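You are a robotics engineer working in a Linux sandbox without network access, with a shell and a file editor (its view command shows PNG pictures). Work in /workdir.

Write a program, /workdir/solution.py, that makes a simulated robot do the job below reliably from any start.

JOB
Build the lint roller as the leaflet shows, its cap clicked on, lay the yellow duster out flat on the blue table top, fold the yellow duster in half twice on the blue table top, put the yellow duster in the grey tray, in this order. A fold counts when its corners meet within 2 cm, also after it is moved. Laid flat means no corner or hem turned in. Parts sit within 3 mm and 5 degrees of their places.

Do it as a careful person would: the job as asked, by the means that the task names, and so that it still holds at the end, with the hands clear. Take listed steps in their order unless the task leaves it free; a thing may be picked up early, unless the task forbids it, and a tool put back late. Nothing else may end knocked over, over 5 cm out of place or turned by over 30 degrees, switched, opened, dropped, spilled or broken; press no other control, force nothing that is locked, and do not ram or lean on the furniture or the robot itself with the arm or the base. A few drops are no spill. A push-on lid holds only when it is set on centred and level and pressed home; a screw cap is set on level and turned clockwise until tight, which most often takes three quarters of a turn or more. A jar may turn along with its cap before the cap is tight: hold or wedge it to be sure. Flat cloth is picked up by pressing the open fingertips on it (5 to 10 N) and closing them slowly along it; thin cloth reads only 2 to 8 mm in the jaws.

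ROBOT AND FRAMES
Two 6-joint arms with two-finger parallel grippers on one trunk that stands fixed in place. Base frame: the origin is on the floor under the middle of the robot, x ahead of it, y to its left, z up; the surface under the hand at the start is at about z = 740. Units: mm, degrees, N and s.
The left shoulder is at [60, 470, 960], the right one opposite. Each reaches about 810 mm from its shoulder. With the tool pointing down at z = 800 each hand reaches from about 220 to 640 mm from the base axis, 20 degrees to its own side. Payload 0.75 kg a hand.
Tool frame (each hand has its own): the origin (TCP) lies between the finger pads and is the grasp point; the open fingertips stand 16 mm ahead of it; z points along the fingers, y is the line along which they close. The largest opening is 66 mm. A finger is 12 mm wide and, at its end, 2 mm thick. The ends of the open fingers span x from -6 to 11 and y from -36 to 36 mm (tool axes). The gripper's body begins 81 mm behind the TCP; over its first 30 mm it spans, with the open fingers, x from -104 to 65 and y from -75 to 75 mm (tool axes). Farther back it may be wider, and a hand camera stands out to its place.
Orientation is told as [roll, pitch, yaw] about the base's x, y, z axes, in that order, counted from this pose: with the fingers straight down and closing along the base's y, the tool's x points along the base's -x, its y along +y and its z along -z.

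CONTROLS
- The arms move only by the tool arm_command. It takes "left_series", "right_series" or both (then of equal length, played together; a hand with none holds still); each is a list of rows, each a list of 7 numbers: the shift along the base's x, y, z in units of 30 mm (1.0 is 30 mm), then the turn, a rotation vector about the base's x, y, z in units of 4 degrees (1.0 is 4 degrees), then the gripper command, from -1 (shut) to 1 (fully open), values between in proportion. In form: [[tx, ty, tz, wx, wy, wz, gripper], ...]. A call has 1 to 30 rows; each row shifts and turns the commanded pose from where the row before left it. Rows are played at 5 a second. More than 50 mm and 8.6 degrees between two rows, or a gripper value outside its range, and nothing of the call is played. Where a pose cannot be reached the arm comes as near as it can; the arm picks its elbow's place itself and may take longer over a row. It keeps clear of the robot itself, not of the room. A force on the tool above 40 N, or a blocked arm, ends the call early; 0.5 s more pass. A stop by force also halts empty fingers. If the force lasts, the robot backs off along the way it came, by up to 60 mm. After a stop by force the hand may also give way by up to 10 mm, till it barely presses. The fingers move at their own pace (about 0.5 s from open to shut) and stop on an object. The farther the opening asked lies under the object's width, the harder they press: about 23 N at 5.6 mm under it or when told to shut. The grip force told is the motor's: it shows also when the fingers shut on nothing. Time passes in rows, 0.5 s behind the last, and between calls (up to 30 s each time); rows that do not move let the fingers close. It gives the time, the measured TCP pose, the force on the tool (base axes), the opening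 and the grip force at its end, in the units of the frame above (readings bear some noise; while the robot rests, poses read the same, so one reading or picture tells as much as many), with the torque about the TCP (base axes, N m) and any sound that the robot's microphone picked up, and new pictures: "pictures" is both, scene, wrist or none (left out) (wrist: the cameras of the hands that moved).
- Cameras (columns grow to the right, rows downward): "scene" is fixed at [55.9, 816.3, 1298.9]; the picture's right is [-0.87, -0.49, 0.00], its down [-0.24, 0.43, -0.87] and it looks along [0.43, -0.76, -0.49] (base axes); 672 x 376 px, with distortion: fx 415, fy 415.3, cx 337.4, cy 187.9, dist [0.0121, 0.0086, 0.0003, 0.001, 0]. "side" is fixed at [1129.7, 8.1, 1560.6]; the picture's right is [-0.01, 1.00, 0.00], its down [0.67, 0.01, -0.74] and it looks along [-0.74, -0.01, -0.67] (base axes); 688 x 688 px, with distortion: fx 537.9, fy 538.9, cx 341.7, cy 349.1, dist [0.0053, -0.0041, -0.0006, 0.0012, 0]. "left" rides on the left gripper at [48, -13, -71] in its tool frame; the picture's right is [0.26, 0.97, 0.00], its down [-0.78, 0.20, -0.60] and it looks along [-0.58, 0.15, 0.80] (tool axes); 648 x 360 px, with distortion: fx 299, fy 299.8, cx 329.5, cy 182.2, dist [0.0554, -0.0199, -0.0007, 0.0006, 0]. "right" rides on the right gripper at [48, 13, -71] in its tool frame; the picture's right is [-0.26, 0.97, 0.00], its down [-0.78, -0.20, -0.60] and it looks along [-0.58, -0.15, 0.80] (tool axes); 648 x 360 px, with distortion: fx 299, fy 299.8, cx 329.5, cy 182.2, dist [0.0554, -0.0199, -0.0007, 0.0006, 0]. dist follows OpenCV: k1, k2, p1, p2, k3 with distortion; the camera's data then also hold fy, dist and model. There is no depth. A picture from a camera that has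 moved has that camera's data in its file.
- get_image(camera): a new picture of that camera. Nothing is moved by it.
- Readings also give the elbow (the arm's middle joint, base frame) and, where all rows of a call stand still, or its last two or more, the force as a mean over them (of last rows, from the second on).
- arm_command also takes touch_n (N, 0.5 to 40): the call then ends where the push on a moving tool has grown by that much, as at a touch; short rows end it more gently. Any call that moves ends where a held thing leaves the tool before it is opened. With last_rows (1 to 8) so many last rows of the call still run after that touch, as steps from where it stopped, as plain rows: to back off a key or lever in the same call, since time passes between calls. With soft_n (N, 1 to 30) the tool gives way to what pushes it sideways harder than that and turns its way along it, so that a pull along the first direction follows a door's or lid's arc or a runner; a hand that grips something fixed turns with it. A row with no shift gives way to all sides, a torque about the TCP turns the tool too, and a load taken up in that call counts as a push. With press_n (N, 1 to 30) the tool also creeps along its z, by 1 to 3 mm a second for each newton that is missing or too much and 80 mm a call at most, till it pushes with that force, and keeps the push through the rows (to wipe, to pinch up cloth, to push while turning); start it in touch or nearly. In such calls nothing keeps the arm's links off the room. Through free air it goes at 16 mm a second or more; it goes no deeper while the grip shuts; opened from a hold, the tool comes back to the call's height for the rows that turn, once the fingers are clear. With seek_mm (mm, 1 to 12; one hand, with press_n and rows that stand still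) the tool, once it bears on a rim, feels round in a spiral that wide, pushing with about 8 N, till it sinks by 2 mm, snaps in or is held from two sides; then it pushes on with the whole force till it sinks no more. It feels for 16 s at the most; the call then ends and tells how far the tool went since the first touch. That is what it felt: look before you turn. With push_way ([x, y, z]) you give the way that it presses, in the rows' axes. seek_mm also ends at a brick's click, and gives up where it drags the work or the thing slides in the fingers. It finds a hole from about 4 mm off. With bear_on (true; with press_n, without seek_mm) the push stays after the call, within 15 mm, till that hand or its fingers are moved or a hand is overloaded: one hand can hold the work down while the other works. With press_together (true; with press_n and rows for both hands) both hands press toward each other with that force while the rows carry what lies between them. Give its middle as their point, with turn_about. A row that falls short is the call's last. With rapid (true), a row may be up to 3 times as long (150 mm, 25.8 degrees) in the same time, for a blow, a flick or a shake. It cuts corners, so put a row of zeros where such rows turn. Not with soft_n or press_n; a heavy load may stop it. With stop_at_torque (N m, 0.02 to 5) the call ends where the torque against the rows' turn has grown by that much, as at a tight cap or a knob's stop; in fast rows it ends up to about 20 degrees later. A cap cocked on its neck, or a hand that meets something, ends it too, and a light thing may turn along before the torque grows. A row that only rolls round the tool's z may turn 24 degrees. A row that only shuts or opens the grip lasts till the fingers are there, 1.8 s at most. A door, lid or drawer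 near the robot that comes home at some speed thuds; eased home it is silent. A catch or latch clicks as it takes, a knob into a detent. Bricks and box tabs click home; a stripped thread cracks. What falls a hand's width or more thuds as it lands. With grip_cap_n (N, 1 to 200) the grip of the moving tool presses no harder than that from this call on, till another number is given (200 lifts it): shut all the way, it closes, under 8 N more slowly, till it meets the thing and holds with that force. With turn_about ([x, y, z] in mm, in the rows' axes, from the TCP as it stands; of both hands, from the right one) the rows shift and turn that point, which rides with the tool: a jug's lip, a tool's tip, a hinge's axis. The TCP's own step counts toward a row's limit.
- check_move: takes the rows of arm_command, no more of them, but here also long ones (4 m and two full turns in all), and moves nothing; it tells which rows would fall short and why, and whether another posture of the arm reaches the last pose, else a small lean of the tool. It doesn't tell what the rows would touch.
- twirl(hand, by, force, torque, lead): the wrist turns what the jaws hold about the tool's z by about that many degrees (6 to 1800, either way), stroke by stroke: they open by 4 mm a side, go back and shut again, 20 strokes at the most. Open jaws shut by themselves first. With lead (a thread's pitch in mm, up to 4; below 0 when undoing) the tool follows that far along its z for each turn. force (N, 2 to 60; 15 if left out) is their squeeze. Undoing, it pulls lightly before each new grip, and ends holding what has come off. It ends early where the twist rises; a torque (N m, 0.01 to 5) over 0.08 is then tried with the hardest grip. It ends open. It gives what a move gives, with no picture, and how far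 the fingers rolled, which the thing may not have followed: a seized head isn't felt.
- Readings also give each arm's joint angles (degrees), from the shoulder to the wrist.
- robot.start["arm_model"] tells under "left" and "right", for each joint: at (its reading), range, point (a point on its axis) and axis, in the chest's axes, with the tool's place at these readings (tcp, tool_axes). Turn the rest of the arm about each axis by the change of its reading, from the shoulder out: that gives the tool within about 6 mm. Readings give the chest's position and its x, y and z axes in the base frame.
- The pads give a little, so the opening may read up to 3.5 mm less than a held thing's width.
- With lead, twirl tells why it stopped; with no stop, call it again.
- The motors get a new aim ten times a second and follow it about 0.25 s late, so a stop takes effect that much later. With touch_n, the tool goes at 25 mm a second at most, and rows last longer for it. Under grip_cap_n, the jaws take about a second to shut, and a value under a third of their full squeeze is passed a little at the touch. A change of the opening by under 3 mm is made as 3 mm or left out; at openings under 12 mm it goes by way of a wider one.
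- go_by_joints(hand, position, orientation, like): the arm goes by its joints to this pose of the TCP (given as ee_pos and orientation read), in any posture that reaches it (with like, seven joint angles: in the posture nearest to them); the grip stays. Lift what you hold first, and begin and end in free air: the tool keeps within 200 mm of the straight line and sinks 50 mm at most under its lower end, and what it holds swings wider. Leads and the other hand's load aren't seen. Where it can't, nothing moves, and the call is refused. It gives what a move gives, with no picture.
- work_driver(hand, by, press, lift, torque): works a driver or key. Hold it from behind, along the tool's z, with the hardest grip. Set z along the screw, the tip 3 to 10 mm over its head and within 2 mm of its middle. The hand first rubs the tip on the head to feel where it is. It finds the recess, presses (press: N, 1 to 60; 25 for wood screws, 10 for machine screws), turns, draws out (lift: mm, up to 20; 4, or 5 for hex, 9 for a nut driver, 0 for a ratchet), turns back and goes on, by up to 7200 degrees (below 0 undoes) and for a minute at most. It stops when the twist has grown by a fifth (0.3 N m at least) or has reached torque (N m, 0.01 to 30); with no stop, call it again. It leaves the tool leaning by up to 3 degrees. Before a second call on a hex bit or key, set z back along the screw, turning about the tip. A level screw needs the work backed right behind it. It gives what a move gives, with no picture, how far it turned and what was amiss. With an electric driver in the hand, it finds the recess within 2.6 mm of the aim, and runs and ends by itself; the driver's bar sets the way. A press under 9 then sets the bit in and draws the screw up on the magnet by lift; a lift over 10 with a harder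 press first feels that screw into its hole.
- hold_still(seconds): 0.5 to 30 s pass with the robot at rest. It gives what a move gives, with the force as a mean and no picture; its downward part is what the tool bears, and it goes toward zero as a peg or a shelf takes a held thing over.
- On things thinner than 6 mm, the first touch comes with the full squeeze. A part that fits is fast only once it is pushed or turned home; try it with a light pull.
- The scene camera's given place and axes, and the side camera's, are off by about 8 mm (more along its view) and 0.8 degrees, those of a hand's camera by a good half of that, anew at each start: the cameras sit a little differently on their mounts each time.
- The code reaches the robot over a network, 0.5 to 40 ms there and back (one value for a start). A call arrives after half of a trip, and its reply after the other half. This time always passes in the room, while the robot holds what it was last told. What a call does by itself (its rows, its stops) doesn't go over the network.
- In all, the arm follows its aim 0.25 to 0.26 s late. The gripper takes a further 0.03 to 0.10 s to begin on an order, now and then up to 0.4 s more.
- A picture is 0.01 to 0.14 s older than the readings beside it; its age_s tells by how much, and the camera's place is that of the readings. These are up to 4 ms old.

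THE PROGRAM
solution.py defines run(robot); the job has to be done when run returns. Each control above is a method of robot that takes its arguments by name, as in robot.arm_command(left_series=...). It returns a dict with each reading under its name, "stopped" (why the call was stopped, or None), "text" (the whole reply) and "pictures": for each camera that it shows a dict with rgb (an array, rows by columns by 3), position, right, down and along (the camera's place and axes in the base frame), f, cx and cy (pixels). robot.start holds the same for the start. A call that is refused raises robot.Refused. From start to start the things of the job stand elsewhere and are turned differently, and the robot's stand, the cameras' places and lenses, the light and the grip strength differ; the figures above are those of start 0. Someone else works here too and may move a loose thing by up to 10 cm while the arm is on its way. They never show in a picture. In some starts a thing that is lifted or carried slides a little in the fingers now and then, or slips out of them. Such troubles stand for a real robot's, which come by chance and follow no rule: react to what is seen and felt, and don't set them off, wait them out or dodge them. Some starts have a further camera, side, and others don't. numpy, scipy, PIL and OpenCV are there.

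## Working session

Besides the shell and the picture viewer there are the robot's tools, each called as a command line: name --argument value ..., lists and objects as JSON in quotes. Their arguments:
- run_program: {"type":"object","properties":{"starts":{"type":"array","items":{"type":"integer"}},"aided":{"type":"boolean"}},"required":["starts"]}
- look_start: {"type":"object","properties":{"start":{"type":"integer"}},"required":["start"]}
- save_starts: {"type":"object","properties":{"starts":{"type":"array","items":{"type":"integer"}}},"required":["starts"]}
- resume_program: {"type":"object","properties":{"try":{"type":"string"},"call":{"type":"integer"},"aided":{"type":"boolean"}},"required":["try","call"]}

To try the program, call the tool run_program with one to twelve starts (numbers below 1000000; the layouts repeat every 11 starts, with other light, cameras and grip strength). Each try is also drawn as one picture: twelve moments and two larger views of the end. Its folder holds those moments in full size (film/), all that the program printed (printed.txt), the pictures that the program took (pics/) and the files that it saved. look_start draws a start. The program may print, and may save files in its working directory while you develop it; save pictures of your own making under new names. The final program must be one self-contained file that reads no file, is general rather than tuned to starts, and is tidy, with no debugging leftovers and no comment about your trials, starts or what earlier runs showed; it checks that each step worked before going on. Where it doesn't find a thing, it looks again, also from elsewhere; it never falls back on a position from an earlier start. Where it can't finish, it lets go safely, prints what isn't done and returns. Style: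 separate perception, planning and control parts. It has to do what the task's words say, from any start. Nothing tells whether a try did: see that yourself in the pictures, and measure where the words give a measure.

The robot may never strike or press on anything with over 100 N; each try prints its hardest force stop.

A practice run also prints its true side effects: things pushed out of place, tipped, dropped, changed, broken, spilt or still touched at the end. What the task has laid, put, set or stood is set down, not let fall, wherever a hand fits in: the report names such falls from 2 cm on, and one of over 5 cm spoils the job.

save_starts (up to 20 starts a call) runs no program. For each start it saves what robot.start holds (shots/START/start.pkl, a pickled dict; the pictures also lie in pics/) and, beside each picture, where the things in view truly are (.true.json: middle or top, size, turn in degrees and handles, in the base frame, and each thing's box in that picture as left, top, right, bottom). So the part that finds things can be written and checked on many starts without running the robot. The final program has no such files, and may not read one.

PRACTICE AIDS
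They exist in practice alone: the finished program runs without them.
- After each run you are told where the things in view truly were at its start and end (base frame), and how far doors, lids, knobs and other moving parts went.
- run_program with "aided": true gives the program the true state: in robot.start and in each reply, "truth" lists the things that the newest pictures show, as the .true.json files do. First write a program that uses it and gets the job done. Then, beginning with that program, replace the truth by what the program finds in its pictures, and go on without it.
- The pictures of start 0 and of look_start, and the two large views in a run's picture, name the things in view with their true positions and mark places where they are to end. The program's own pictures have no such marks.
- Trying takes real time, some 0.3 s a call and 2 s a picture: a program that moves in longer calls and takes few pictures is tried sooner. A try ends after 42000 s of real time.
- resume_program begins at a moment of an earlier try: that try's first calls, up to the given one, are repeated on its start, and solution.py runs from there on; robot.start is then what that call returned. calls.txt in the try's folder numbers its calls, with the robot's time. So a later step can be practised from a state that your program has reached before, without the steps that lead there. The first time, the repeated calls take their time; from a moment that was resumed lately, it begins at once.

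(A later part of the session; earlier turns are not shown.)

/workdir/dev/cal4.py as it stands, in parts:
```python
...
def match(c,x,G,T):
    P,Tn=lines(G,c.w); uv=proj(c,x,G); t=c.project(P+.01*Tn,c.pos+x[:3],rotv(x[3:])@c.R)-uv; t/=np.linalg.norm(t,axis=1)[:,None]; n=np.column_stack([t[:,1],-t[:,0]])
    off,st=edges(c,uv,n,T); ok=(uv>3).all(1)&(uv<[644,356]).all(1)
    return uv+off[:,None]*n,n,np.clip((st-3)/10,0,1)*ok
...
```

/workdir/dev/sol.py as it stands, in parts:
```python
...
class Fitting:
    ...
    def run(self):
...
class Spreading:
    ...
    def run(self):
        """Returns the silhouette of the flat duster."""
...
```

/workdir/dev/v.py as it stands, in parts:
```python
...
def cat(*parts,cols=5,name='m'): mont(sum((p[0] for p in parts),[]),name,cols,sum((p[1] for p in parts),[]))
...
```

run_program --starts '[40,41,42,43,44,45,46,47,48,49,50,51]' --aided true

```text
start 40: the program ran to its end; ended at 438 s after 378 calls; force stops 0; side effects: lr cap is still touched; picture: runs/023_start40/film.png
truly, at the start (base frame, mm): roller drum middle [393.0, 209.0, 784.0], turned 146.0 degrees; bearing ring middle [357.0, 27.0, 746.0], turned -159.0 degrees; fresh lint roll middle [316.0, 329.0, 790.0], turned -138.0 degrees; roller cover middle [490.0, 236.0, 802.0], turned -123.0 degrees; roller end cap middle [293.0, 104.0, 749.0], turned -70.0 degrees; yellow duster middle [516.0, -216.0, 761.0], its own corners [[553.0, -104.0, 762.0], [509.0, -210.0, 741.0], [432.0, -316.0, 741.0], [584.0, -200.0, 750.0]], 18% lying open; blue table top top [560.0, -145.0, 740.0], turned -90.0 degrees; tray top [390.0, -490.0, 744.0], turned -90.0 degrees; lint roller handle middle [490.0, 125.0, 849.0], turned -90.0 degrees
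truly, at the end (base frame, mm): roller drum middle [490.0, 122.0, 897.0], turned 93.0 degrees; bearing ring middle [490.0, 123.0, 847.0], turned -157.0 degrees; fresh lint roll middle [490.0, 122.0, 891.0], turned -88.0 degrees; roller cover middle [490.0, 236.0, 802.0], turned -123.0 degrees; roller end cap middle [491.0, 120.0, 951.0], turned -30.0 degrees; yellow duster middle [516.0, -216.0, 761.0], its own corners [[553.0, -104.0, 762.0], [509.0, -210.0, 741.0], [432.0, -316.0, 741.0], [584.0, -200.0, 750.0]], 18% lying open; blue table top top [560.0, -145.0, 740.0], turned -90.0 degrees; tray top [390.0, -490.0, 744.0], turned -90.0 degrees; lint roller handle middle [490.0, 123.0, 850.0], turned -94.0 degrees; leaflet middle [684.0, 126.0, 873.0], turned -88.0 degrees; grey tray middle [390.0, -490.0, 755.0], turned -90.0 degrees

start 41: the program ran to its end; ended at 1170 s after 779 calls; force stops 0; side effects: none; picture: runs/023_start41/film.png
truly, at the start (base frame, mm): roller drum middle [483.0, 105.0, 784.0], turned 107.0 degrees; bearing ring middle [421.0, 382.0, 746.0], turned 118.0 degrees; fresh lint roll middle [259.0, 358.0, 790.0], turned 22.0 degrees; roller cover middle [397.0, 261.0, 802.0], turned -131.0 degrees; roller end cap middle [394.0, 124.0, 749.0], turned -100.0 degrees; yellow duster middle [448.0, -138.0, 758.0], its own corners [[474.0, -24.0, 763.0], [438.0, -124.0, 741.0], [386.0, -263.0, 741.0], [515.0, -126.0, 773.0]], 18% lying open; blue table top top [560.0, -95.0, 740.0], turned -90.0 degrees; tray top [390.0, -440.0, 744.0], turned -90.0 degrees; lint roller handle middle [490.0, 175.0, 849.0], turned -90.0 degrees
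truly, at the end (base frame, mm): roller cover middle [490.0, 174.0, 903.0], turned -165.0 degrees; yellow duster middle [354.0, -72.0, 745.0], its own corners [[433.0, 8.0, 741.0], [441.0, 15.0, 745.0], [441.0, 16.0, 751.0], [402.0, 4.0, 741.0]], 27% lying open; blue table top top [560.0, -95.0, 740.0], turned -90.0 degrees; tray top [390.0, -440.0, 744.0], turned -90.0 degrees; lint roller handle middle [490.0, 175.0, 849.0], turned -90.0 degrees; grey tray middle [390.0, -440.0, 755.0], turned -90.0 degrees

start 42: the program ran to its end; ended at 2871 s after 1833 calls; force stops 0; side effects: none; picture: runs/023_start42/film.png
truly, at the start (base frame, mm): roller drum middle [344.0, 177.0, 784.0], turned -156.0 degrees; bearing ring middle [303.0, 370.0, 746.0], turned -155.0 degrees; fresh lint roll middle [278.0, -59.0, 790.0], turned -131.0 degrees; roller cover middle [270.0, 251.0, 802.0], turned 89.0 degrees; roller end cap middle [423.0, 366.0, 749.0], turned 129.0 degrees; yellow duster middle [507.0, -85.0, 758.0], its own corners [[542.0, 35.0, 759.0], [503.0, -64.0, 741.0], [428.0, -197.0, 741.0], [565.0, -73.0, 797.0]], 20% lying open; blue table top top [560.0, -95.0, 740.0], turned -90.0 degrees; tray top [390.0, -440.0, 744.0], turned -90.0 degrees; lint roller handle middle [490.0, 175.0, 849.0], turned -90.0 degrees; grey tray middle [390.0, -440.0, 755.0], turned -90.0 degrees
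truly, at the end (base frame, mm): roller cover middle [493.0, 175.0, 903.0], turned 176.0 degrees; yellow duster middle [400.0, -127.0, 743.0], its own corners [[228.0, -311.0, 741.0], [572.0, -278.0, 743.0], [559.0, 59.0, 743.0], [288.0, 19.0, 746.0]], 90% lying open; blue table top top [560.0, -95.0, 740.0], turned -90.0 degrees; tray top [390.0, -440.0, 744.0], turned -90.0 degrees; grey tray middle [390.0, -440.0, 755.0], turned -90.0 degrees; lint roller handle middle [490.0, 175.0, 849.0], turned -89.0 degrees

start 43: the program ran to its end; ended at 1677 s after 1104 calls; force stops 0; side effects: none; picture: runs/023_start43/film.png
truly, at the start (base frame, mm): roller drum middle [400.0, 141.0, 784.0], turned -29.0 degrees; bearing ring middle [391.0, 42.0, 746.0], turned 112.0 degrees; fresh lint roll middle [481.0, 116.0, 790.0], turned 69.0 degrees; roller cover middle [302.0, 302.0, 802.0], turned -10.0 degrees; roller end cap middle [328.0, 136.0, 749.0], turned -124.0 degrees; yellow duster middle [462.0, -98.0, 761.0], its own corners [[515.0, 9.0, 756.0], [451.0, -92.0, 741.0], [358.0, -149.0, 741.0], [531.0, -105.0, 769.0]], 19% lying open; blue table top top [560.0, -45.0, 740.0], turned -90.0 degrees; tray top [390.0, -390.0, 744.0], turned -90.0 degrees; lint roller handle middle [490.0, 225.0, 849.0], turned -90.0 degrees; grey tray middle [390.0, -390.0, 755.0], turned -90.0 degrees
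truly, at the end (base frame, mm): roller cover middle [492.0, 224.0, 903.0], turned 99.0 degrees; yellow duster middle [395.0, -88.0, 747.0], its own corners [[268.0, -263.0, 743.0], [411.0, -218.0, 752.0], [409.0, 77.0, 743.0], [284.0, 44.0, 741.0]], 58% lying open; blue table top top [560.0, -45.0, 740.0], turned -90.0 degrees; tray top [390.0, -390.0, 744.0], turned -90.0 degrees; grey tray middle [390.0, -390.0, 755.0], turned -90.0 degrees; lint roller handle middle [490.0, 225.0, 849.0], turned -89.0 degrees

start 44: the program ran to its end; ended at 818 s after 584 calls; force stops 0; side effects: none; picture: runs/023_start44/film.png
truly, at the start (base frame, mm): roller drum middle [359.0, 143.0, 784.0], turned 127.0 degrees; bearing ring middle [235.0, 122.0, 746.0], turned 3.0 degrees; fresh lint roll middle [333.0, 284.0, 790.0], turned -126.0 degrees; roller cover middle [460.0, 396.0, 802.0], turned -13.0 degrees; roller end cap middle [259.0, 361.0, 749.0], turned 2.0 degrees; yellow duster middle [444.0, -84.0, 762.0], its own corners [[485.0, 10.0, 771.0], [437.0, -81.0, 741.0], [375.0, -159.0, 743.0], [514.0, -83.0, 759.0]], 18% lying open; blue table top top [560.0, -45.0, 740.0], turned -90.0 degrees; tray top [390.0, -390.0, 744.0], turned -90.0 degrees; lint roller handle middle [490.0, 225.0, 849.0], turned -90.0 degrees; leaflet middle [701.0, 298.0, 873.0], turned -74.0 degrees
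truly, at the end (base frame, mm): roller cover middle [490.0, 224.0, 903.0], turned 53.0 degrees; yellow duster middle [380.0, -84.0, 745.0], its own corners [[440.0, 92.0, 752.0], [248.0, 76.0, 741.0], [252.0, -264.0, 746.0], [440.0, -227.0, 750.0]], 60% lying open; blue table top top [560.0, -45.0, 740.0], turned -90.0 degrees; tray top [390.0, -390.0, 744.0], turned -90.0 degrees; grey tray middle [390.0, -390.0, 755.0], turned -90.0 degrees; lint roller handle middle [490.0, 224.0, 849.0], turned -90.0 degrees

start 45: the program ran to its end; ended at 1187 s after 798 calls; force stops 0; side effects: none; picture: runs/023_start45/film.png
truly, at the start (base frame, mm): roller drum middle [360.0, 122.0, 784.0], turned -81.0 degrees; bearing ring middle [511.0, 365.0, 746.0], turned 53.0 degrees; fresh lint roll middle [301.0, 260.0, 790.0], turned 88.0 degrees; roller cover middle [377.0, 196.0, 802.0], turned 178.0 degrees; roller end cap middle [418.0, 327.0, 749.0], turned 86.0 degrees; yellow duster middle [536.0, -24.0, 763.0], its own corners [[595.0, 72.0, 746.0], [526.0, -4.0, 741.0], [431.0, -61.0, 741.0], [600.0, -45.0, 761.0]], 18% lying open; blue table top top [610.0, 5.0, 740.0], turned -90.0 degrees; tray top [440.0, -340.0, 744.0], turned -90.0 degrees; grey tray middle [440.0, -340.0, 755.0], turned -90.0 degrees; lint roller handle middle [540.0, 275.0, 849.0], turned -90.0 degrees
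truly, at the end (base frame, mm): roller cover middle [540.0, 275.0, 903.0], turned 174.0 degrees; yellow duster middle [421.0, -163.0, 763.0], its own corners [[396.0, -176.0, 741.0], [388.0, -217.0, 783.0], [390.0, -243.0, 771.0], [422.0, -135.0, 742.0]], 19% lying open; blue table top top [610.0, 5.0, 740.0], turned -90.0 degrees; tray top [440.0, -340.0, 744.0], turned -90.0 degrees; grey tray middle [440.0, -340.0, 755.0], turned -90.0 degrees; lint roller handle middle [540.0, 275.0, 849.0], turned -88.0 degrees

start 46: the program ran to its end; ended at 2614 s after 1648 calls; force stops 0; side effects: none; picture: runs/023_start46/film.png
truly, at the start (base frame, mm): roller drum middle [417.0, 47.0, 784.0], turned 107.0 degrees; bearing ring middle [592.0, 145.0, 746.0], turned -58.0 degrees; fresh lint roll middle [532.0, 341.0, 790.0], turned 6.0 degrees; roller cover middle [389.0, 171.0, 802.0], turned 59.0 degrees; roller end cap middle [491.0, 131.0, 749.0], turned -148.0 degrees; yellow duster middle [489.0, -119.0, 763.0], its own corners [[559.0, -13.0, 761.0], [481.0, -103.0, 741.0], [383.0, -135.0, 741.0], [559.0, -143.0, 760.0]], 20% lying open; blue table top top [610.0, -45.0, 740.0], turned -90.0 degrees; tray top [440.0, -390.0, 744.0], turned -90.0 degrees; lint roller handle middle [540.0, 225.0, 849.0], turned -90.0 degrees; grey tray middle [440.0, -390.0, 755.0], turned -90.0 degrees
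truly, at the end (base frame, mm): roller cover middle [540.0, 226.0, 903.0], turned 118.0 degrees; yellow duster middle [395.0, -69.0, 745.0], its own corners [[483.0, 12.0, 744.0], [487.0, 11.0, 742.0], [485.0, 14.0, 742.0], [439.0, 9.0, 741.0]], 26% lying open; blue table top top [610.0, -45.0, 740.0], turned -90.0 degrees; tray top [440.0, -390.0, 744.0], turned -90.0 degrees; grey tray middle [440.0, -390.0, 755.0], turned -90.0 degrees; lint roller handle middle [540.0, 225.0, 849.0], turned -90.0 degrees

start 47: the program ran to its end; ended at 1001 s after 655 calls; force stops 0; side effects: none; picture: runs/023_start47/film.png
truly, at the start (base frame, mm): roller drum middle [322.0, 168.0, 784.0], turned -48.0 degrees; bearing ring middle [306.0, 338.0, 746.0], turned -147.0 degrees; fresh lint roll middle [402.0, 222.0, 790.0], turned 15.0 degrees; roller cover middle [610.0, 371.0, 802.0], turned -35.0 degrees; roller end cap middle [212.0, 192.0, 749.0], turned 137.0 degrees; yellow duster middle [517.0, -117.0, 762.0], its own corners [[605.0, -31.0, 768.0], [506.0, -91.0, 741.0], [398.0, -151.0, 741.0], [585.0, -128.0, 768.0]], 20% lying open; blue table top top [560.0, -45.0, 740.0], turned -90.0 degrees; tray top [390.0, -390.0, 744.0], turned -90.0 degrees; lint roller handle middle [490.0, 225.0, 849.0], turned -90.0 degrees; grey tray middle [390.0, -390.0, 755.0], turned -90.0 degrees
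truly, at the end (base frame, mm): roller cover middle [489.0, 225.0, 903.0], turned 15.0 degrees; yellow duster middle [448.0, -80.0, 743.0], its own corners [[295.0, 44.0, 742.0], [641.0, -47.0, 742.0], [641.0, -46.0, 744.0], [300.0, 49.0, 741.0]], 50% lying open; blue table top top [560.0, -45.0, 740.0], turned -90.0 degrees; tray top [390.0, -390.0, 744.0], turned -90.0 degrees; lint roller handle middle [490.0, 225.0, 849.0], turned -91.0 degrees; grey tray middle [390.0, -390.0, 755.0], turned -90.0 degrees; leaflet middle [764.0, 308.0, 873.0], turned -91.0 degrees

start 48: the program ran to its end; ended at 2039 s after 1335 calls; force stops 0; side effects: none; picture: runs/023_start48/film.png
truly, at the start (base frame, mm): roller drum middle [251.0, 101.0, 784.0], turned -35.0 degrees; bearing ring middle [523.0, 111.0, 746.0], turned -113.0 degrees; fresh lint roll middle [421.0, 366.0, 790.0], turned -69.0 degrees; roller cover middle [262.0, 370.0, 802.0], turned 33.0 degrees; roller end cap middle [434.0, 210.0, 749.0], turned 3.0 degrees; yellow duster middle [494.0, -39.0, 763.0], its own corners [[543.0, 60.0, 745.0], [477.0, -35.0, 741.0], [392.0, -90.0, 742.0], [566.0, -65.0, 742.0]], 18% lying open; blue table top top [560.0, 5.0, 740.0], turned -90.0 degrees; tray top [390.0, -340.0, 744.0], turned -90.0 degrees; lint roller handle middle [490.0, 275.0, 849.0], turned -90.0 degrees; grey tray middle [390.0, -340.0, 755.0], turned -90.0 degrees
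truly, at the end (base frame, mm): roller cover middle [490.0, 274.0, 903.0], turned 157.0 degrees; yellow duster middle [414.0, -58.0, 755.0], its own corners [[418.0, 133.0, 752.0], [424.0, 11.0, 743.0], [348.0, -163.0, 750.0], [402.0, -100.0, 759.0]], 19% lying open; blue table top top [560.0, 5.0, 740.0], turned -90.0 degrees; tray top [390.0, -340.0, 744.0], turned -90.0 degrees; grey tray middle [390.0, -340.0, 755.0], turned -90.0 degrees; lint roller handle middle [490.0, 275.0, 849.0], turned -83.0 degrees

start 49: the program ran to its end; ended at 1314 s after 885 calls; force stops 0; side effects: none; picture: runs/023_start49/film.png
truly, at the start (base frame, mm): roller drum middle [413.0, 390.0, 784.0], turned 163.0 degrees; bearing ring middle [302.0, 156.0, 746.0], turned 130.0 degrees; fresh lint roll middle [336.0, 308.0, 790.0], turned -88.0 degrees; roller cover middle [456.0, 469.0, 802.0], turned -41.0 degrees; roller end cap middle [225.0, 356.0, 749.0], turned 158.0 degrees; yellow duster middle [383.0, -14.0, 761.0], its own corners [[452.0, 73.0, 748.0], [373.0, -22.0, 741.0], [281.0, -45.0, 742.0], [448.0, -35.0, 749.0]], 18% lying open; blue table top top [510.0, 5.0, 740.0], turned -90.0 degrees; tray top [340.0, -340.0, 744.0], turned -90.0 degrees; lint roller handle middle [440.0, 275.0, 849.0], turned -90.0 degrees; leaflet middle [637.0, 366.0, 873.0], turned -99.0 degrees; grey tray middle [340.0, -340.0, 755.0], turned -90.0 degrees
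truly, at the end (base frame, mm): roller cover middle [440.0, 273.0, 903.0], turned 15.0 degrees; yellow duster middle [389.0, -27.0, 747.0], its own corners [[402.0, 126.0, 742.0], [405.0, -161.0, 742.0], [258.0, -215.0, 741.0], [288.0, 125.0, 749.0]], 63% lying open; blue table top top [510.0, 5.0, 740.0], turned -90.0 degrees; tray top [340.0, -340.0, 744.0], turned -90.0 degrees; grey tray middle [340.0, -340.0, 755.0], turned -90.0 degrees; lint roller handle middle [440.0, 275.0, 849.0], turned -92.0 degrees; leaflet middle [637.0, 366.0, 873.0], turned -99.0 degrees

start 50: the program ran to its end; ended at 2119 s after 1402 calls; force stops 0; side effects: none; picture: runs/023_start50/film.png
truly, at the start (base frame, mm): roller drum middle [305.0, 225.0, 784.0], turned -10.0 degrees; bearing ring middle [315.0, 154.0, 746.0], turned 12.0 degrees; fresh lint roll middle [294.0, 307.0, 790.0], turned 143.0 degrees; roller cover middle [383.0, 344.0, 802.0], turned 117.0 degrees; roller end cap middle [458.0, 109.0, 749.0], turned -11.0 degrees; yellow duster middle [422.0, -101.0, 760.0], its own corners [[473.0, -1.0, 754.0], [415.0, -100.0, 741.0], [336.0, -178.0, 741.0], [451.0, -89.0, 790.0]], 18% lying open; blue table top top [510.0, -45.0, 740.0], turned -90.0 degrees; tray top [340.0, -390.0, 744.0], turned -90.0 degrees; lint roller handle middle [440.0, 225.0, 849.0], turned -90.0 degrees; grey tray middle [340.0, -390.0, 755.0], turned -90.0 degrees
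truly, at the end (base frame, mm): roller cover middle [439.0, 223.0, 903.0], turned -164.0 degrees; yellow duster middle [366.0, -64.0, 747.0], its own corners [[236.0, 104.0, 743.0], [239.0, -230.0, 741.0], [388.0, -221.0, 742.0], [386.0, 78.0, 746.0]], 57% lying open; blue table top top [510.0, -45.0, 740.0], turned -90.0 degrees; tray top [340.0, -390.0, 744.0], turned -90.0 degrees; grey tray middle [340.0, -390.0, 755.0], turned -90.0 degrees; lint roller handle middle [440.0, 225.0, 849.0], turned -90.0 degrees

start 51: the program ran to its end; ended at 1768 s after 1135 calls; force stops 0; side effects: none; picture: runs/023_start51/film.png
truly, at the start (base frame, mm): roller drum middle [393.0, 209.0, 784.0], turned 146.0 degrees; bearing ring middle [357.0, 27.0, 746.0], turned -159.0 degrees; fresh lint roll middle [316.0, 329.0, 790.0], turned -138.0 degrees; roller cover middle [490.0, 236.0, 802.0], turned -123.0 degrees; roller end cap middle [293.0, 104.0, 749.0], turned -70.0 degrees; yellow duster middle [516.0, -216.0, 761.0], its own corners [[553.0, -104.0, 762.0], [509.0, -210.0, 741.0], [432.0, -316.0, 741.0], [584.0, -200.0, 750.0]], 18% lying open; blue table top top [560.0, -145.0, 740.0], turned -90.0 degrees; tray top [390.0, -490.0, 744.0], turned -90.0 degrees; lint roller handle middle [490.0, 125.0, 849.0], turned -90.0 degrees; leaflet middle [684.0, 126.0, 873.0], turned -88.0 degrees
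truly, at the end (base frame, mm): roller cover middle [491.0, 123.0, 903.0], turned -86.0 degrees; yellow duster middle [392.0, -117.0, 743.0], its own corners [[214.0, -199.0, 741.0], [558.0, -197.0, 741.0], [569.0, -155.0, 741.0], [218.0, -140.0, 741.0]], 49% lying open; blue table top top [560.0, -145.0, 740.0], turned -90.0 degrees; tray top [390.0, -490.0, 744.0], turned -90.0 degrees; lint roller handle middle [490.0, 125.0, 849.0], turned -90.0 degrees; leaflet middle [684.0, 126.0, 873.0], turned -88.0 degrees
```

```bash
cd /workdir; cat > dev/seq.py <<'E'
import sys,glob,re
for r in sorted(glob.glob(f'/workdir/runs/{sys.argv[1]}_*')):
    L=open(r+'/out.txt').read().split('\n'); out=[]; on=False
    for l in L:
        if 'checkpoint cover' in l: on=True
        if not on and 'Failure' not in l and 'Error' not in l: continue
        m=re.match(r'\[(\d+)\] t=\d+ rt=(\d+) (.*)',l); b=m.group(3) if m else l
        if b.startswith('pinch'): w=b.split()[-1]; out.append(b[6].upper()+w)
        elif b.startswith('taut'): out.append('T'+b.split()[1])
        elif b.startswith('toward'): out.append('>')
        elif b.startswith('away'): out.append('<')
        elif b.startswith('hem'): out.append('h'+b.split()[-2]+b.split()[-1][0])
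        elif b.startswith('FLAT'): out.append(f'[{m.group(1)}]FLAT'+re.search(r'open (\S+)',b).group(1))
        elif b.startswith('GAPS'): out.append(f'[{m.group(1)}]G'+re.sub(r'\s+',' ',b[5:]))
        elif b.startswith('LOST'): out.append(f'[{m.group(1)}]LOST')
        elif b.startswith('take_tip failed'): out.append(f'[{m.group(1)}]XTIP')
        elif b.startswith('SHORT'): out.append('s')
        elif re.match(r'\w*(Lost|Failure|Error|Refused)',b): out.append('!'+b[:50]+'!')
        if m: rt=m.group(2)
    print(r.split('start')[-1],f'({rt}s)',' '.join(out),'\n')
E
python3 dev/seq.py 023
```

```text
Traceback (most recent call last):
  File "/workdir/dev/seq.py", line 20, in <module>
    print(r.split('start')[-1],f'({rt}s)',' '.join(out),'\n')
                                   ^^
NameError: name 'rt' is not defined. Did you mean: 're'?
```

```bash
cd /workdir && sed -i 's/out=\[\]; on=False/out=[]; on=False; rt=0/' dev/seq.py; python3 dev/seq.py 023; tail -32 runs/023_start40/out.txt | cut -c1-200
```

```text
40 (0s)  

41 (3342s) R3.6 L2.9 T371 > R2.4 T284 < h282F R3.4 L2.4 T280 < h302F R2.2 L2.4 T308 < h348F R2.2 L2.2 T335 < h349T R0.0 R2.4 L2.4 T337 [682]FLAT0.98 L2.2 R2.2 [731]G[350.8 350.8 14.1 6.1 350.5 350.4] L3.6 R3.8 [779]G[11.4 15.1 31.3 6.1 40.7 42. ] 

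42 (7034s) R2.1 L2.1 T374 > R2.3 T280 < h253F R2.8 L1.8 T238 < h288F R2.3 L7.4 T267 < h324F R2.2 L2.2 T317 < h334F R2.3 L2.6 T331 < h340F R3.7 L2.3 T327 < h352F R2.8 L2.3 T323 < h360F R2.3 L2.8 T335 < h352F R2.2 L2.2 T322 < h348F R2.8 L2.2 R2.2 L2.9 T370 > R2.2 T288 < h309F R2.2 L2.1 T296 < h336F R2.2 L2.3 T327 < h337F R2.2 L2.8 T332 < h355F R2.1 L2.4 T322 < h338F R2.2 L2.3 T321 < h351F R2.1 L2.8 T319 < h344F R2.2 L2.2 T328 < h338F R2.4 L2.8 T326 < h353F R2.3 L2.2 R8.6 L4.0 T260 > R2.2 T373 > R2.1 T250 < h284F R2.2 L2.4 T266 < h311F R2.3 L2.1 T311 < h350F R2.3 L2.3 T336 < h349T R2.3 L2.8 T341 [1827]FLAT0.9 h350F [1831]XTIP 

43 (5221s) R2.4 L2.0 T341 > R2.6 T287 < h268F R2.4 L7.0 T327 < h334F R2.4 L4.8 T369 > R0.0 R2.6 T248 < h310F R6.3 L4.2 T263 < h309F R7.7 L4.2 T278 < h318F R6.0 L4.4 T296 < h324F R8.3 L8.2 T291 < h340F R6.6 L6.0 T299 < h322F R5.3 L7.5 R4.2 L3.1 T347 > R2.4 s T232 < h294F R3.2 L2.2 T275 < h316F [1090]XTIP [1102]XTIP 

44 (2111s) R1.6 L2.2 T365 > R2.4 T286 < h352T [451]XTIP R2.2 L2.4 T373 > R2.2 T292 < h344T [570]XTIP [582]XTIP 

45 (3411s) R1.9 L2.5 T361 > R2.2 T257 < h295F R2.5 L2.2 T289 < h255F R2.5 L3.1 T247 < h248F R2.5 L2.2 T224 < h286F R2.5 L6.2 T247 < h272F R2.5 L2.5 T323 < h324F R2.5 L3.1 [769]LOST [784]XTIP [796]XTIP 

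46 (6866s) R2.9 s L1.4 T372 > R2.2 T235 < h284F R4.0 L2.2 T264 < h238F R2.5 L2.2 T213 s < h279F R2.9 L3.6 T316 s s [599]LOST R4.7 L2.2 T337 > R3.2 s T175 s s < h223F R2.9 L2.9 T309 < h350F R2.5 L2.2 T303 < h351F R2.2 L2.2 T329 < h314F R2.2 L2.2 T346 < h357F R3.6 L2.2 T331 < h357F R2.5 L2.5 T323 < h357F R2.2 L2.2 T326 < h307F R2.5 L2.2 T340 < h358F R2.5 L2.2 R2.9 s L2.2 T258 > R2.2 T297 < h291F R2.9 L3.6 T371 > R2.5 T281 < h305F R2.9 L2.2 T293 < h352F R2.2 L2.2 T320 < h359F R2.9 L3.6 T336 < h340T R2.2 L2.2 T329 [1553]FLAT0.98 L2.2 R2.2 [1601]G[ 3.6 358.3 343.4 356.3 341.6 23.2] L2.5 R4.0 [1648]G[ 4.6 3.5 44.2 3.6 48.1 46.3] 

47 (2616s) R1.7 L3.0 T372 > R2.3 T303 < h334F R2.3 L2.6 T331 < h344T R3.0 L2.3 T337 [602]FLAT1.0 L2.6 R3.0 [651]G[357.8 357.5 7.1 2.2 354.3 354. ] 

48 (5806s) R3.5 L2.2 T372 > R2.8 s T257 < h287F R2.8 L2.9 T274 < h265F R2.5 L5.0 T239 < h262F R2.8 L4.1 T268 < h264F R2.8 L4.1 T252 < h343F R2.4 L2.4 T335 < h323F R2.4 L3.4 T308 < h348F R2.2 L2.2 T341 < h342F R2.8 L2.4 T307 < h352F R2.2 L2.4 R2.7 L0.0 L2.5 T314 > [991]XTIP R3.2 L3.1 T372 > R3.1 T253 < h245F R2.4 L2.7 T375 > R2.2 T278 < h267F R2.4 L7.8 T272 < h279F R3.4 L3.2 T279 < h360F R2.0 [1330]XTIP 

49 (3704s) R2.9 L2.7 T372 > R2.2 T291 < h243F R2.4 L2.2 T271 < h341F R2.4 L4.2 T326 < h303F R2.9 L2.6 T337 < h352F R2.2 L2.2 T328 < h353F R2.4 L2.2 T328 < h352F R2.4 L2.6 T339 < h359F R2.4 L2.2 T328 < h348F R2.2 L2.2 T314 < h354F [859]XTIP [871]XTIP [883]XTIP 

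50 (5587s) R3.5 s L4.3 T371 > R2.3 T276 < h262F R2.3 L10.5 T247 < h274F R2.3 L3.1 T268 < h330F R2.3 L2.3 T309 < h343T R2.3 L2.3 T322 [699]FLAT0.93 h354T [703]XTIP R2.3 L2.3 T371 > R6.2 T284 < h311F R2.7 [837]XTIP R3.1 s L8.2 T327 > R2.3 T371 > R2.3 T340 < h304F R2.7 L3.5 T285 < h332F R2.7 L2.3 T297 < h347F R2.3 L2.3 T330 < h354F R2.3 L2.3 T332 < h342F R2.7 L2.3 T333 < h350F R2.3 L2.3 T335 < h355F R2.3 L2.3 T332 < h348F R2.7 L2.3 

51 (4694s) R3.6 L2.9 T373 > R2.4 T276 < h348F R2.4 L2.4 T338 < h345F R2.6 L2.4 T319 < h352F [559]XTIP R2.7 L2.4 T373 > R2.4 T268 < h356F R2.4 L2.4 T340 < h350F R2.7 L2.4 T334 < h306F R2.4 L2.4 T341 < h357F R3.1 L2.9 T342 < h342F R2.4 L2.4 T337 < h355F R2.9 L2.7 T339 < h338F R2.4 L2.4 T342 < h355T R2.7 L2.4 T330 [1082]FLAT0.98 L2.4 R2.4 [1131]G[344. 357.7 59.1 43.4 344.7 351.3] 

[313] t=379 rt=554 across 0.26 71 [-1.7  0.   0.1 -0.   0.  -0. ]
[331] t=393 rt=588 pushed False 50 [ -0.8  -2.2 207. ] [  0.4  -1.  207.1] [  0.9  -0.4 206.9] [  0.3   0.5 206.9] [  0.7   1.1 206.7] [  1.2   1.3 206.6] [  1.4   1.5 206.6] [  2.1   1.5 206.6] [  1.
[333] t=396 rt=595 along 0.61 [ 0.   0.1  0.1 -0.6 -0.5  0. ] 20.8
[334] t=397 rt=599   guide handle 0.73 98 [-2.7 -0.9 -1.2 -0.1 -0.9]
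[334] t=397 rt=599   guide handle 0.66 97 [ 1.1 -0.4  0.2 -0.1 -0.3]
[334] t=397 rt=599 across 0.3 72 [-1.9  0.  -0.3 -0.   0.9  0. ]
[352] t=411 rt=631 pushed False 50 [ -0.9  -2.7 207.2] [  0.1  -1.2 206.7] [  0.2  -0.2 206.9] [  0.8   0.4 207. ] [  1.    0.8 207. ] [  1.3   0.7 206.9] [  1.4   1.  206.6] [  1.6   1.3 206.6] [  2.
[354] t=413 rt=638 along 0.58 [ 0.  -0.3  0.2 -1.2 -0.5  0. ] 20.8
[355] t=415 rt=641   guide handle 0.71 99 [-2.8 -0.1 -1.2 -0.1 -1. ]
[355] t=415 rt=641   guide handle 0.65 99 [ 1.1 -0.4  0.2 -0.1 -0.3]
[355] t=415 rt=641 across 0.27 71 [-0.8 -0.  -0.3 -0.  -0.5 -0. ]
[373] t=428 rt=674 pushed False 50 [ -0.8  -3.2 207.2] [  0.   -1.9 207.3] [  1.3  -0.2 206.6] [  0.7   0.7 206.6] [  0.8   0.9 206.8] [  0.9   1.  206.8] [  1.4   1.3 206.8] [  1.6   1.4 206.6] [  1.
[375] t=431 rt=680 along 0.57 [ 0.  -0.2  0.2 -1.  -0.3  0. ] 20.8
[376] t=432 rt=684   guide handle 0.72 99 [-2.1 -0.2 -1.3  0.  -0.7]
[376] t=432 rt=684   guide handle 0.73 99 [ 0.9 -0.2  0.1 -0.1 -0.2]
[376] t=432 rt=684 across 0.24 69 [-1.1  0.  -0.2  0.  -0.2 -0. ]
Traceback (most recent call last):
  File "solution.py", line 2025, in run
    try: main(rig,spy)
         ~~~~^^^^^^^^^
  File "solution.py", line 2054, in main
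    survey(rig); checkpoint(rig,'survey'); build_roller(rig); park(rig)
                                           ~~~~~~~~~~~~^^^^^
  File "solution.py", line 1657, in build_roller
    Fitting(rig).run()
    ~~~~~~~~~~~~~~~~^^
  File "solution.py", line 1640, in run
    self.push_home()
    ~~~~~~~~~~~~~~^^
  File "solution.py", line 1635, in push_home
    raise Failure(f"the {self.name} doesn't go home")
<run_path>.Failure: the cap doesn't go home
```

```bash
cd /workdir/dev && cat >> v.py <<'E'
import re
def sil_at(run,pat,size=(300,300),kind='over'):
    ns=[(int(re.match(r'\[(\d+)',l).group(1)),l) for l in open(f'/workdir/runs/{run}/out.txt') if re.search(pat,l) and l[0]=='[']
    fs={int(f.split('sil_')[1].split('_')[0]):f for f in glob.glob(f'/workdir/runs/{run}/sil_*.png')}
    ims=[];lab=[]
    for n,l in ns:
        k=max(x for x in fs if x<=n); ims.append(cv2.resize(cv2.imread(fs[k])[...,::-1],size,interpolation=cv2.INTER_AREA)); lab.append(f'{run.split("start")[-1]}:{n} '+' '.join(l.split()[-2:])[:9]*('hem' in pat))
    return ims,lab
E
python3 -c "
from v import *
a=sil_at('023_start42',' hem '); b=sil_at('023_start49',' hem ')
cat((a[0][:10],a[1][:10]),(b[0][:10],b[1][:10]))"
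```

```text
(no output)
```

View /workdir/view/m.png

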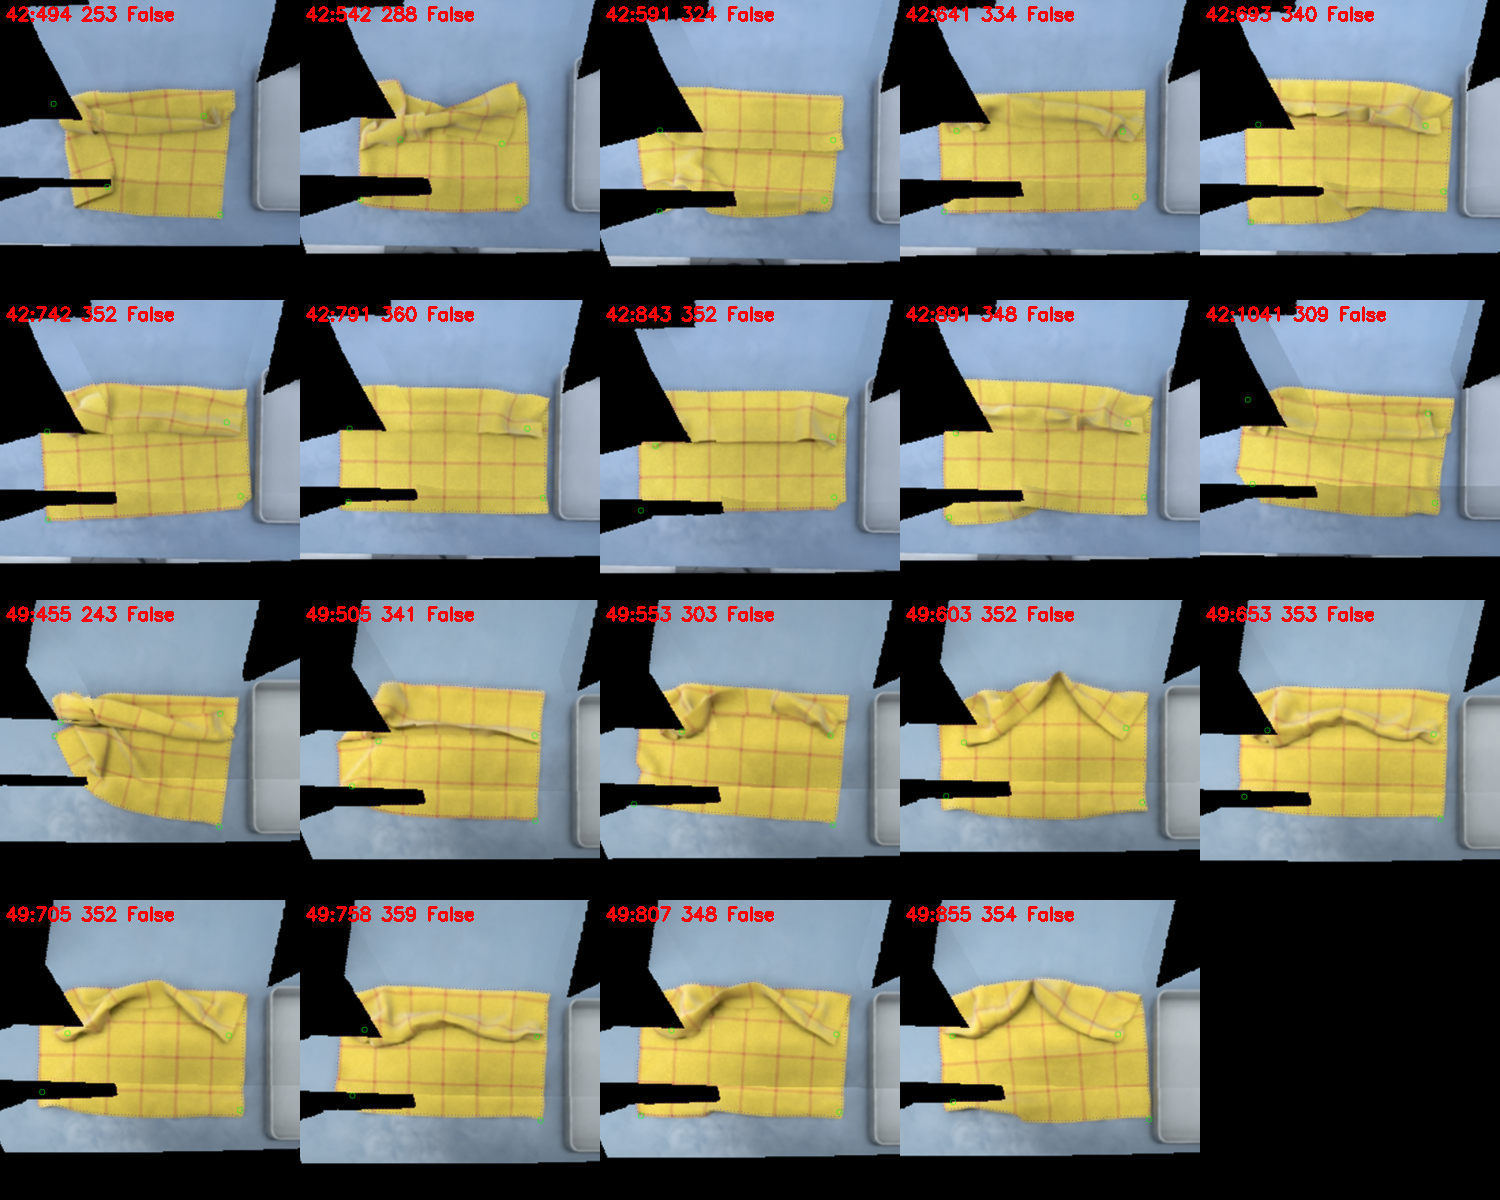

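```bash
cd /workdir && grep -E "taut|away|laid|FLAT|lifted|turned|folded|FOLD|edge|crease" runs/023_start49/out.txt | grep -v checkpoint | sed -n 7,18p | cut -c1-170; echo; for s in 41 46 47 51; do grep -E "taut|laid|FLAT|lifted|turned|folded|FOLD|edge|crease|pinch|SHORT|Error|Lost" runs/023_start$s/out.txt | grep -v checkpoint | sed -n '/laid/,$p' | sed 's/t=[0-9]* rt=[0-9]* //; s/array//g' | cut -c1-210; echo; done
```

```text
[546] t=768 rt=2121 away [[415, 115, 761], [409, -161, 743], [252, -158, 741], [288, 187, 741]] open 0.6 top 786.0 
[594] t=847 rt=2445 taut 337 [[397, 141, 821], [389, -192, 816], [375, -196, 1111], [372, 163, 1109]] open 0.07 top 1140.0 
[596] t=853 rt=2472 away [[291, 150, 741], [280, -190, 741], [413, -163, 747], [409, 126, 748]] open 0.6 top 783.0 
[644] t=924 rt=2730 taut 328 [[375, 139, 1089], [377, -199, 1099], [406, -183, 831], [394, 160, 846]] open 0.08 top 1137.0 
[646] t=930 rt=2755 away [[420, 108, 742], [416, -167, 742], [269, -190, 741], [307, 150, 741]] open 0.6 top 782.0 
[696] t=1007 rt=2969 taut 328 [[394, 166, 833], [395, -175, 821], [378, -196, 1108], [370, 147, 1113]] open 0.08 top 1140.0 
[698] t=1013 rt=2993 away [[299, 166, 741], [268, -177, 741], [417, -162, 743], [411, 118, 748]] open 0.61 top 781.0 
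[749] t=1091 rt=3244 taut 339 [[368, 153, 1086], [372, -197, 1102], [393, -176, 834], [400, 150, 857]] open 0.07 top 1140.0 
[751] t=1097 rt=3264 away [[428, 125, 742], [410, -167, 744], [271, -180, 741], [314, 146, 741]] open 0.59 top 777.0 
[798] t=1168 rt=3466 taut 328 [[384, 168, 833], [394, -170, 822], [379, -196, 1108], [375, 151, 1100]] open 0.07 top 1141.0 
[800] t=1174 rt=3487 away [[267, 174, 751], [273, -170, 741], [408, -162, 745], [419, 118, 744]] open 0.62 top 782.0 
[846] t=1245 rt=3642 taut 314 [[373, 149, 1109], [376, -188, 1101], [401, -208, 832], [407, 119, 834]] open 0.1 top 1140.0 

[671] laid [[270, 59, 751], [283, -301, 743], [584, -290, 750], [579, 59, 741]] open 0.87 top 775.0 
[682] FLAT? sides [355.4 355.2 344.5 358. ] cut 5.2 stray 4.5 area 0.978 [[231, 39, 742], [228, -308, 741], [576, -301, 749], [574, 49, 741]] open 0.98 top 751.0 
[686] edge left -177.3 169.6 -17.0
[691] edge right -180.6 175.7 -14.7
[692] crease Line(centre=([ 404.1, -126.7]), angle=np.float64(89.9824674144758), span=np.float64(333.7004881983189)) (Line(centre=([ 426.9, -183.7]), angle=172, span=np.float64(333.7004881983189)), ([-0.1, -1. 
[704] pinch left [404.1  40.1] az -90 lean 0 [ 1.4 -1.6  3.1] F 12.1 roll 1.2 slide -1.4 w 2.2
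  [711] main/fold_twice/fold/<genexpr>/pinch/grip/play stop: stopped in row 8 (right hand): the held thing left the tool; the commanded pose is now the measured one | sound: None
[714] pinch right [ 404.  -293.6] az 90 lean 0 [-1.  -2.   3.8] F 9.7 roll -0.5 slide -1.4 w 2.2
[716] lifted [[413, 44, 760], [403, -306, 776], [427, -305, 780], [420, 45, 760]] open 0.09 top 949.0 
[718] turned [[274, 34, 789], [620, -3, 763], [624, 8, 774], [277, 53, 790]] open 0.11 top 961.0 
[720] folded [[268, -19, 741], [620, -50, 745], [621, -49, 750], [270, -5, 741]] open 0.47 top 769.0 
[731] FOLD sides [358.  175.6 353.  179.6] faults [4.6 4.3] [[271, -16, 741], [620, -51, 745], [620, -50, 751], [273, -2, 741]] open 0.5 top 756.0 
[735] edge left -179.1 178.3 -12.3
[740] edge right -180.7 180.3 -13.4
[741] crease Line(centre=([ 434.8, -108.3]), angle=np.float64(80.71611649768307), span=np.float64(152.71327537231943)) (Line(centre=([290.5, -78.9]), angle=90, span=np.float64(152.71327537231943)), ([-1.,  0.])
[751] pinch left [447.2 -32.9] az -99 lean 30 [ 0.7 -2.8  5.9] F 10.7 roll 0.7 slide 2.3 w 3.6
[762] pinch right [ 422.5 -183.6] az 81 lean 30 [-2.6 -0.4  6.7] F 10.4 roll -0.0 slide -0.0 w 3.8
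[764] lifted [[441, -38, 764], [473, -41, 769], [479, -44, 773], [422, -26, 778]] open 0.07 top 948.0 
[766] turned [[481, 2, 772], [512, 4, 778], [520, 1, 782], [458, 7, 785]] open 0.07 top 954.0 
[768] folded [[433, 8, 741], [440, 14, 745], [441, 15, 751], [402, 4, 741]] open 0.25 top 778.0 
[779] FOLD sides [177.9 177.5 185.3 182.1] faults [5.  2.6] [[433, 8, 741], [441, 15, 745], [441, 16, 751], [402, 4, 741]] open 0.27 top 767.0 

[1542] laid [[620, -247, 742], [308, -246, 746], [308, 107, 748], [612, 96, 756]] open 0.89 top 775.0 
[1553] FLAT? sides [351.  350.2 352.5 360.2] cut 4.1 stray 3.3 area 0.931 [[610, -245, 742], [261, -242, 744], [264, 114, 742], [609, 97, 756]] open 0.98 top 756.0 
[1557] edge left -174.6 179.8 -12.0
[1562] edge right -176.7 177.4 -13.8
[1563] crease Line(centre=([441.2, -68.8]), angle=np.float64(88.733732706361), span=np.float64(327.82835497881996)) (Line(centre=([ 436. , -176.8]), angle=180, span=np.float64(327.82835497881996)), ([-0., -1.])
[1573] pinch left [444.8  95.1] az -91 lean 0 [ 0.  -1.   3.2] F 9.5 roll 0.7 slide 2.8 w 2.2
[1583] pinch right [ 437.6 -232.7] az 89 lean 0 [2. 1. 4.] F 10.0 roll -0.8 slide -4.4 w 2.2
[1585] lifted [[458, -241, 772], [449, -241, 772], [427, 113, 769], [472, 97, 780]] open 0.12 top 946.0 
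[1587] turned [[610, 44, 774], [606, 41, 768], [252, 12, 780], [268, 50, 794]] open 0.13 top 957.0 
[1589] folded [[610, -14, 744], [608, -14, 741], [250, -36, 741], [265, -30, 759]] open 0.48 top 774.0 
[1601] FOLD sides [350.5 174.8 367.  173.4] faults [14.3  6. ] [[610, -14, 744], [608, -14, 741], [252, -29, 741], [267, -24, 758]] open 0.5 top 758.0 
[1605] edge left -184.6 181.3 -11.0
[1610] edge right -184.6 175.7 -10.0
[1611] crease Line(centre=([435.8, -98.7]), angle=np.float64(90.48602410936064), span=np.float64(148.1511299284451)) (Line(centre=([330.5, -71.3]), angle=90, span=np.float64(148.1511299284451)), ([-1.,  0.]))
[1621] pinch left [435.2 -24.6] az -90 lean 35 [-1.   2.5  6.6] F 10.5 roll -0.1 slide 4.1 w 2.5
[1631] pinch right [ 436.4 -172.8] az 90 lean 35 [1.  1.2 7.2] F 10.6 roll -0.5 slide -4.9 w 4.0
[1633] lifted [[468, -20, 775], [464, -23, 766], [448, -17, 764], [419, -23, 779]] open 0.08 top 946.0 
[1635] turned [[565, 24, 792], [557, 20, 781], [540, 24, 777], [513, 11, 793]] open 0.07 top 960.0 
[1637] folded [[484, 11, 744], [487, 11, 741], [485, 14, 741], [439, 9, 741]] open 0.25 top 768.0 
[1648] FOLD sides [177.  184.8 183.7 174.6] faults [9.9 6.9] [[483, 12, 744], [487, 11, 742], [485, 14, 742], [439, 9, 741]] open 0.26 top 767.0 

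[591] laid [[275, 114, 745], [279, -246, 746], [588, -239, 742], [586, 111, 741]] open 0.9 top 773.0 
[602] FLAT? sides [351.5 352.  355.2 356.7] cut 5.3 stray 3.9 area 0.961 [[226, 117, 741], [225, -239, 741], [575, -241, 742], [580, 109, 741]] open 1.0 top 747.0 
[606] edge left -175.5 179.3 -12.9
[611] edge right -177.2 176.8 -15.5
[612] crease Line(centre=([400.4, -67.8]), angle=np.float64(89.04856664648082), span=np.float64(330.3340926537232)) (Line(centre=([ 419. , -157.7]), angle=165, span=np.float64(330.3340926537232)), ([-0.3, -1. ]
[622] pinch left [403.2  97.3] az -91 lean 0 [ 1.7 -1.7  2.8] F 9.5 roll 0.5 slide 0.1 w 2.6
[634] pinch right [ 397.7 -232.9] az 89 lean 0 [5.1 3.  2.1] F 11.5 roll -1.4 slide -2.9 w 3.0
[636] lifted [[403, 116, 767], [399, -242, 771], [416, -242, 774], [405, 105, 772]] open 0.12 top 947.0 
[638] turned [[295, 73, 779], [644, -4, 765], [648, 11, 774], [306, 74, 784]] open 0.12 top 956.0 
[640] folded [[294, 43, 741], [641, -47, 742], [641, -45, 744], [300, 48, 741]] open 0.49 top 776.0 
[651] FOLD sides [355.3 170.7 358.3 177.2] faults [7.2 7.4] [[295, 44, 742], [641, -47, 742], [641, -46, 744], [300, 49, 741]] open 0.5 top 756.0 
    laid, way = fold(rig, line, (0, -20, 20))
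    ends[hand] = middle_of_edge(rig, hand, line)
  File "solution.py", line 1920, in middle_of_edge
    raise Lost
<run_path>.Lost

[1071] laid [[264, 13, 747], [280, -346, 743], [586, -334, 743], [576, 14, 741]] open 0.88 top 773.0 
[1082] FLAT? sides [350.6 355.1 349.8 358.5] cut 8.2 stray 5.6 area 0.942 [[221, 7, 741], [237, -336, 741], [576, -343, 743], [572, 6, 741]] open 0.98 top 748.0 
[1086] edge left -176.0 178.1 -14.0
[1091] edge right -179.0 176.1 -16.1
[1092] crease Line(centre=([ 403.8, -168.5]), angle=np.float64(90.07333751143788), span=np.float64(332.0891208904167)) (Line(centre=([396. , -45.8]), angle=180, span=np.float64(332.0891208904167)), ([0., 1.]))
[1103] pinch left [403.6  -2.4] az -90 lean 6 [-1.4  0.2  4.3] F 10.3 roll 0.4 slide -0.6 w 2.4
[1113] pinch right [ 404.1 -334.5] az 90 lean 0 [-3.1 -0.8  2.8] F 10.9 roll -0.1 slide -0.4 w 2.4
[1115] lifted [[399, 4, 758], [421, -342, 781], [425, -350, 775], [425, -1, 763]] open 0.12 top 948.0 
[1117] turned [[216, -252, 782], [562, -224, 777], [572, -216, 772], [224, -239, 777]] open 0.12 top 950.0 
[1119] folded [[214, -200, 741], [563, -197, 741], [571, -152, 741], [218, -141, 741]] open 0.49 top 766.0 
[1131] FOLD sides [357.4 169.2 357.7 172.9] faults [8.4 4.6] [[214, -199, 741], [558, -197, 741], [569, -155, 741], [218, -140, 741]] open 0.49 top 758.0 
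    laid, way = fold(rig, line, (0, -20, 20))
    ends[hand] = middle_of_edge(rig, hand, line)
  File "solution.py", line 1920, in middle_of_edge
    raise Lost
<run_path>.Lost
```

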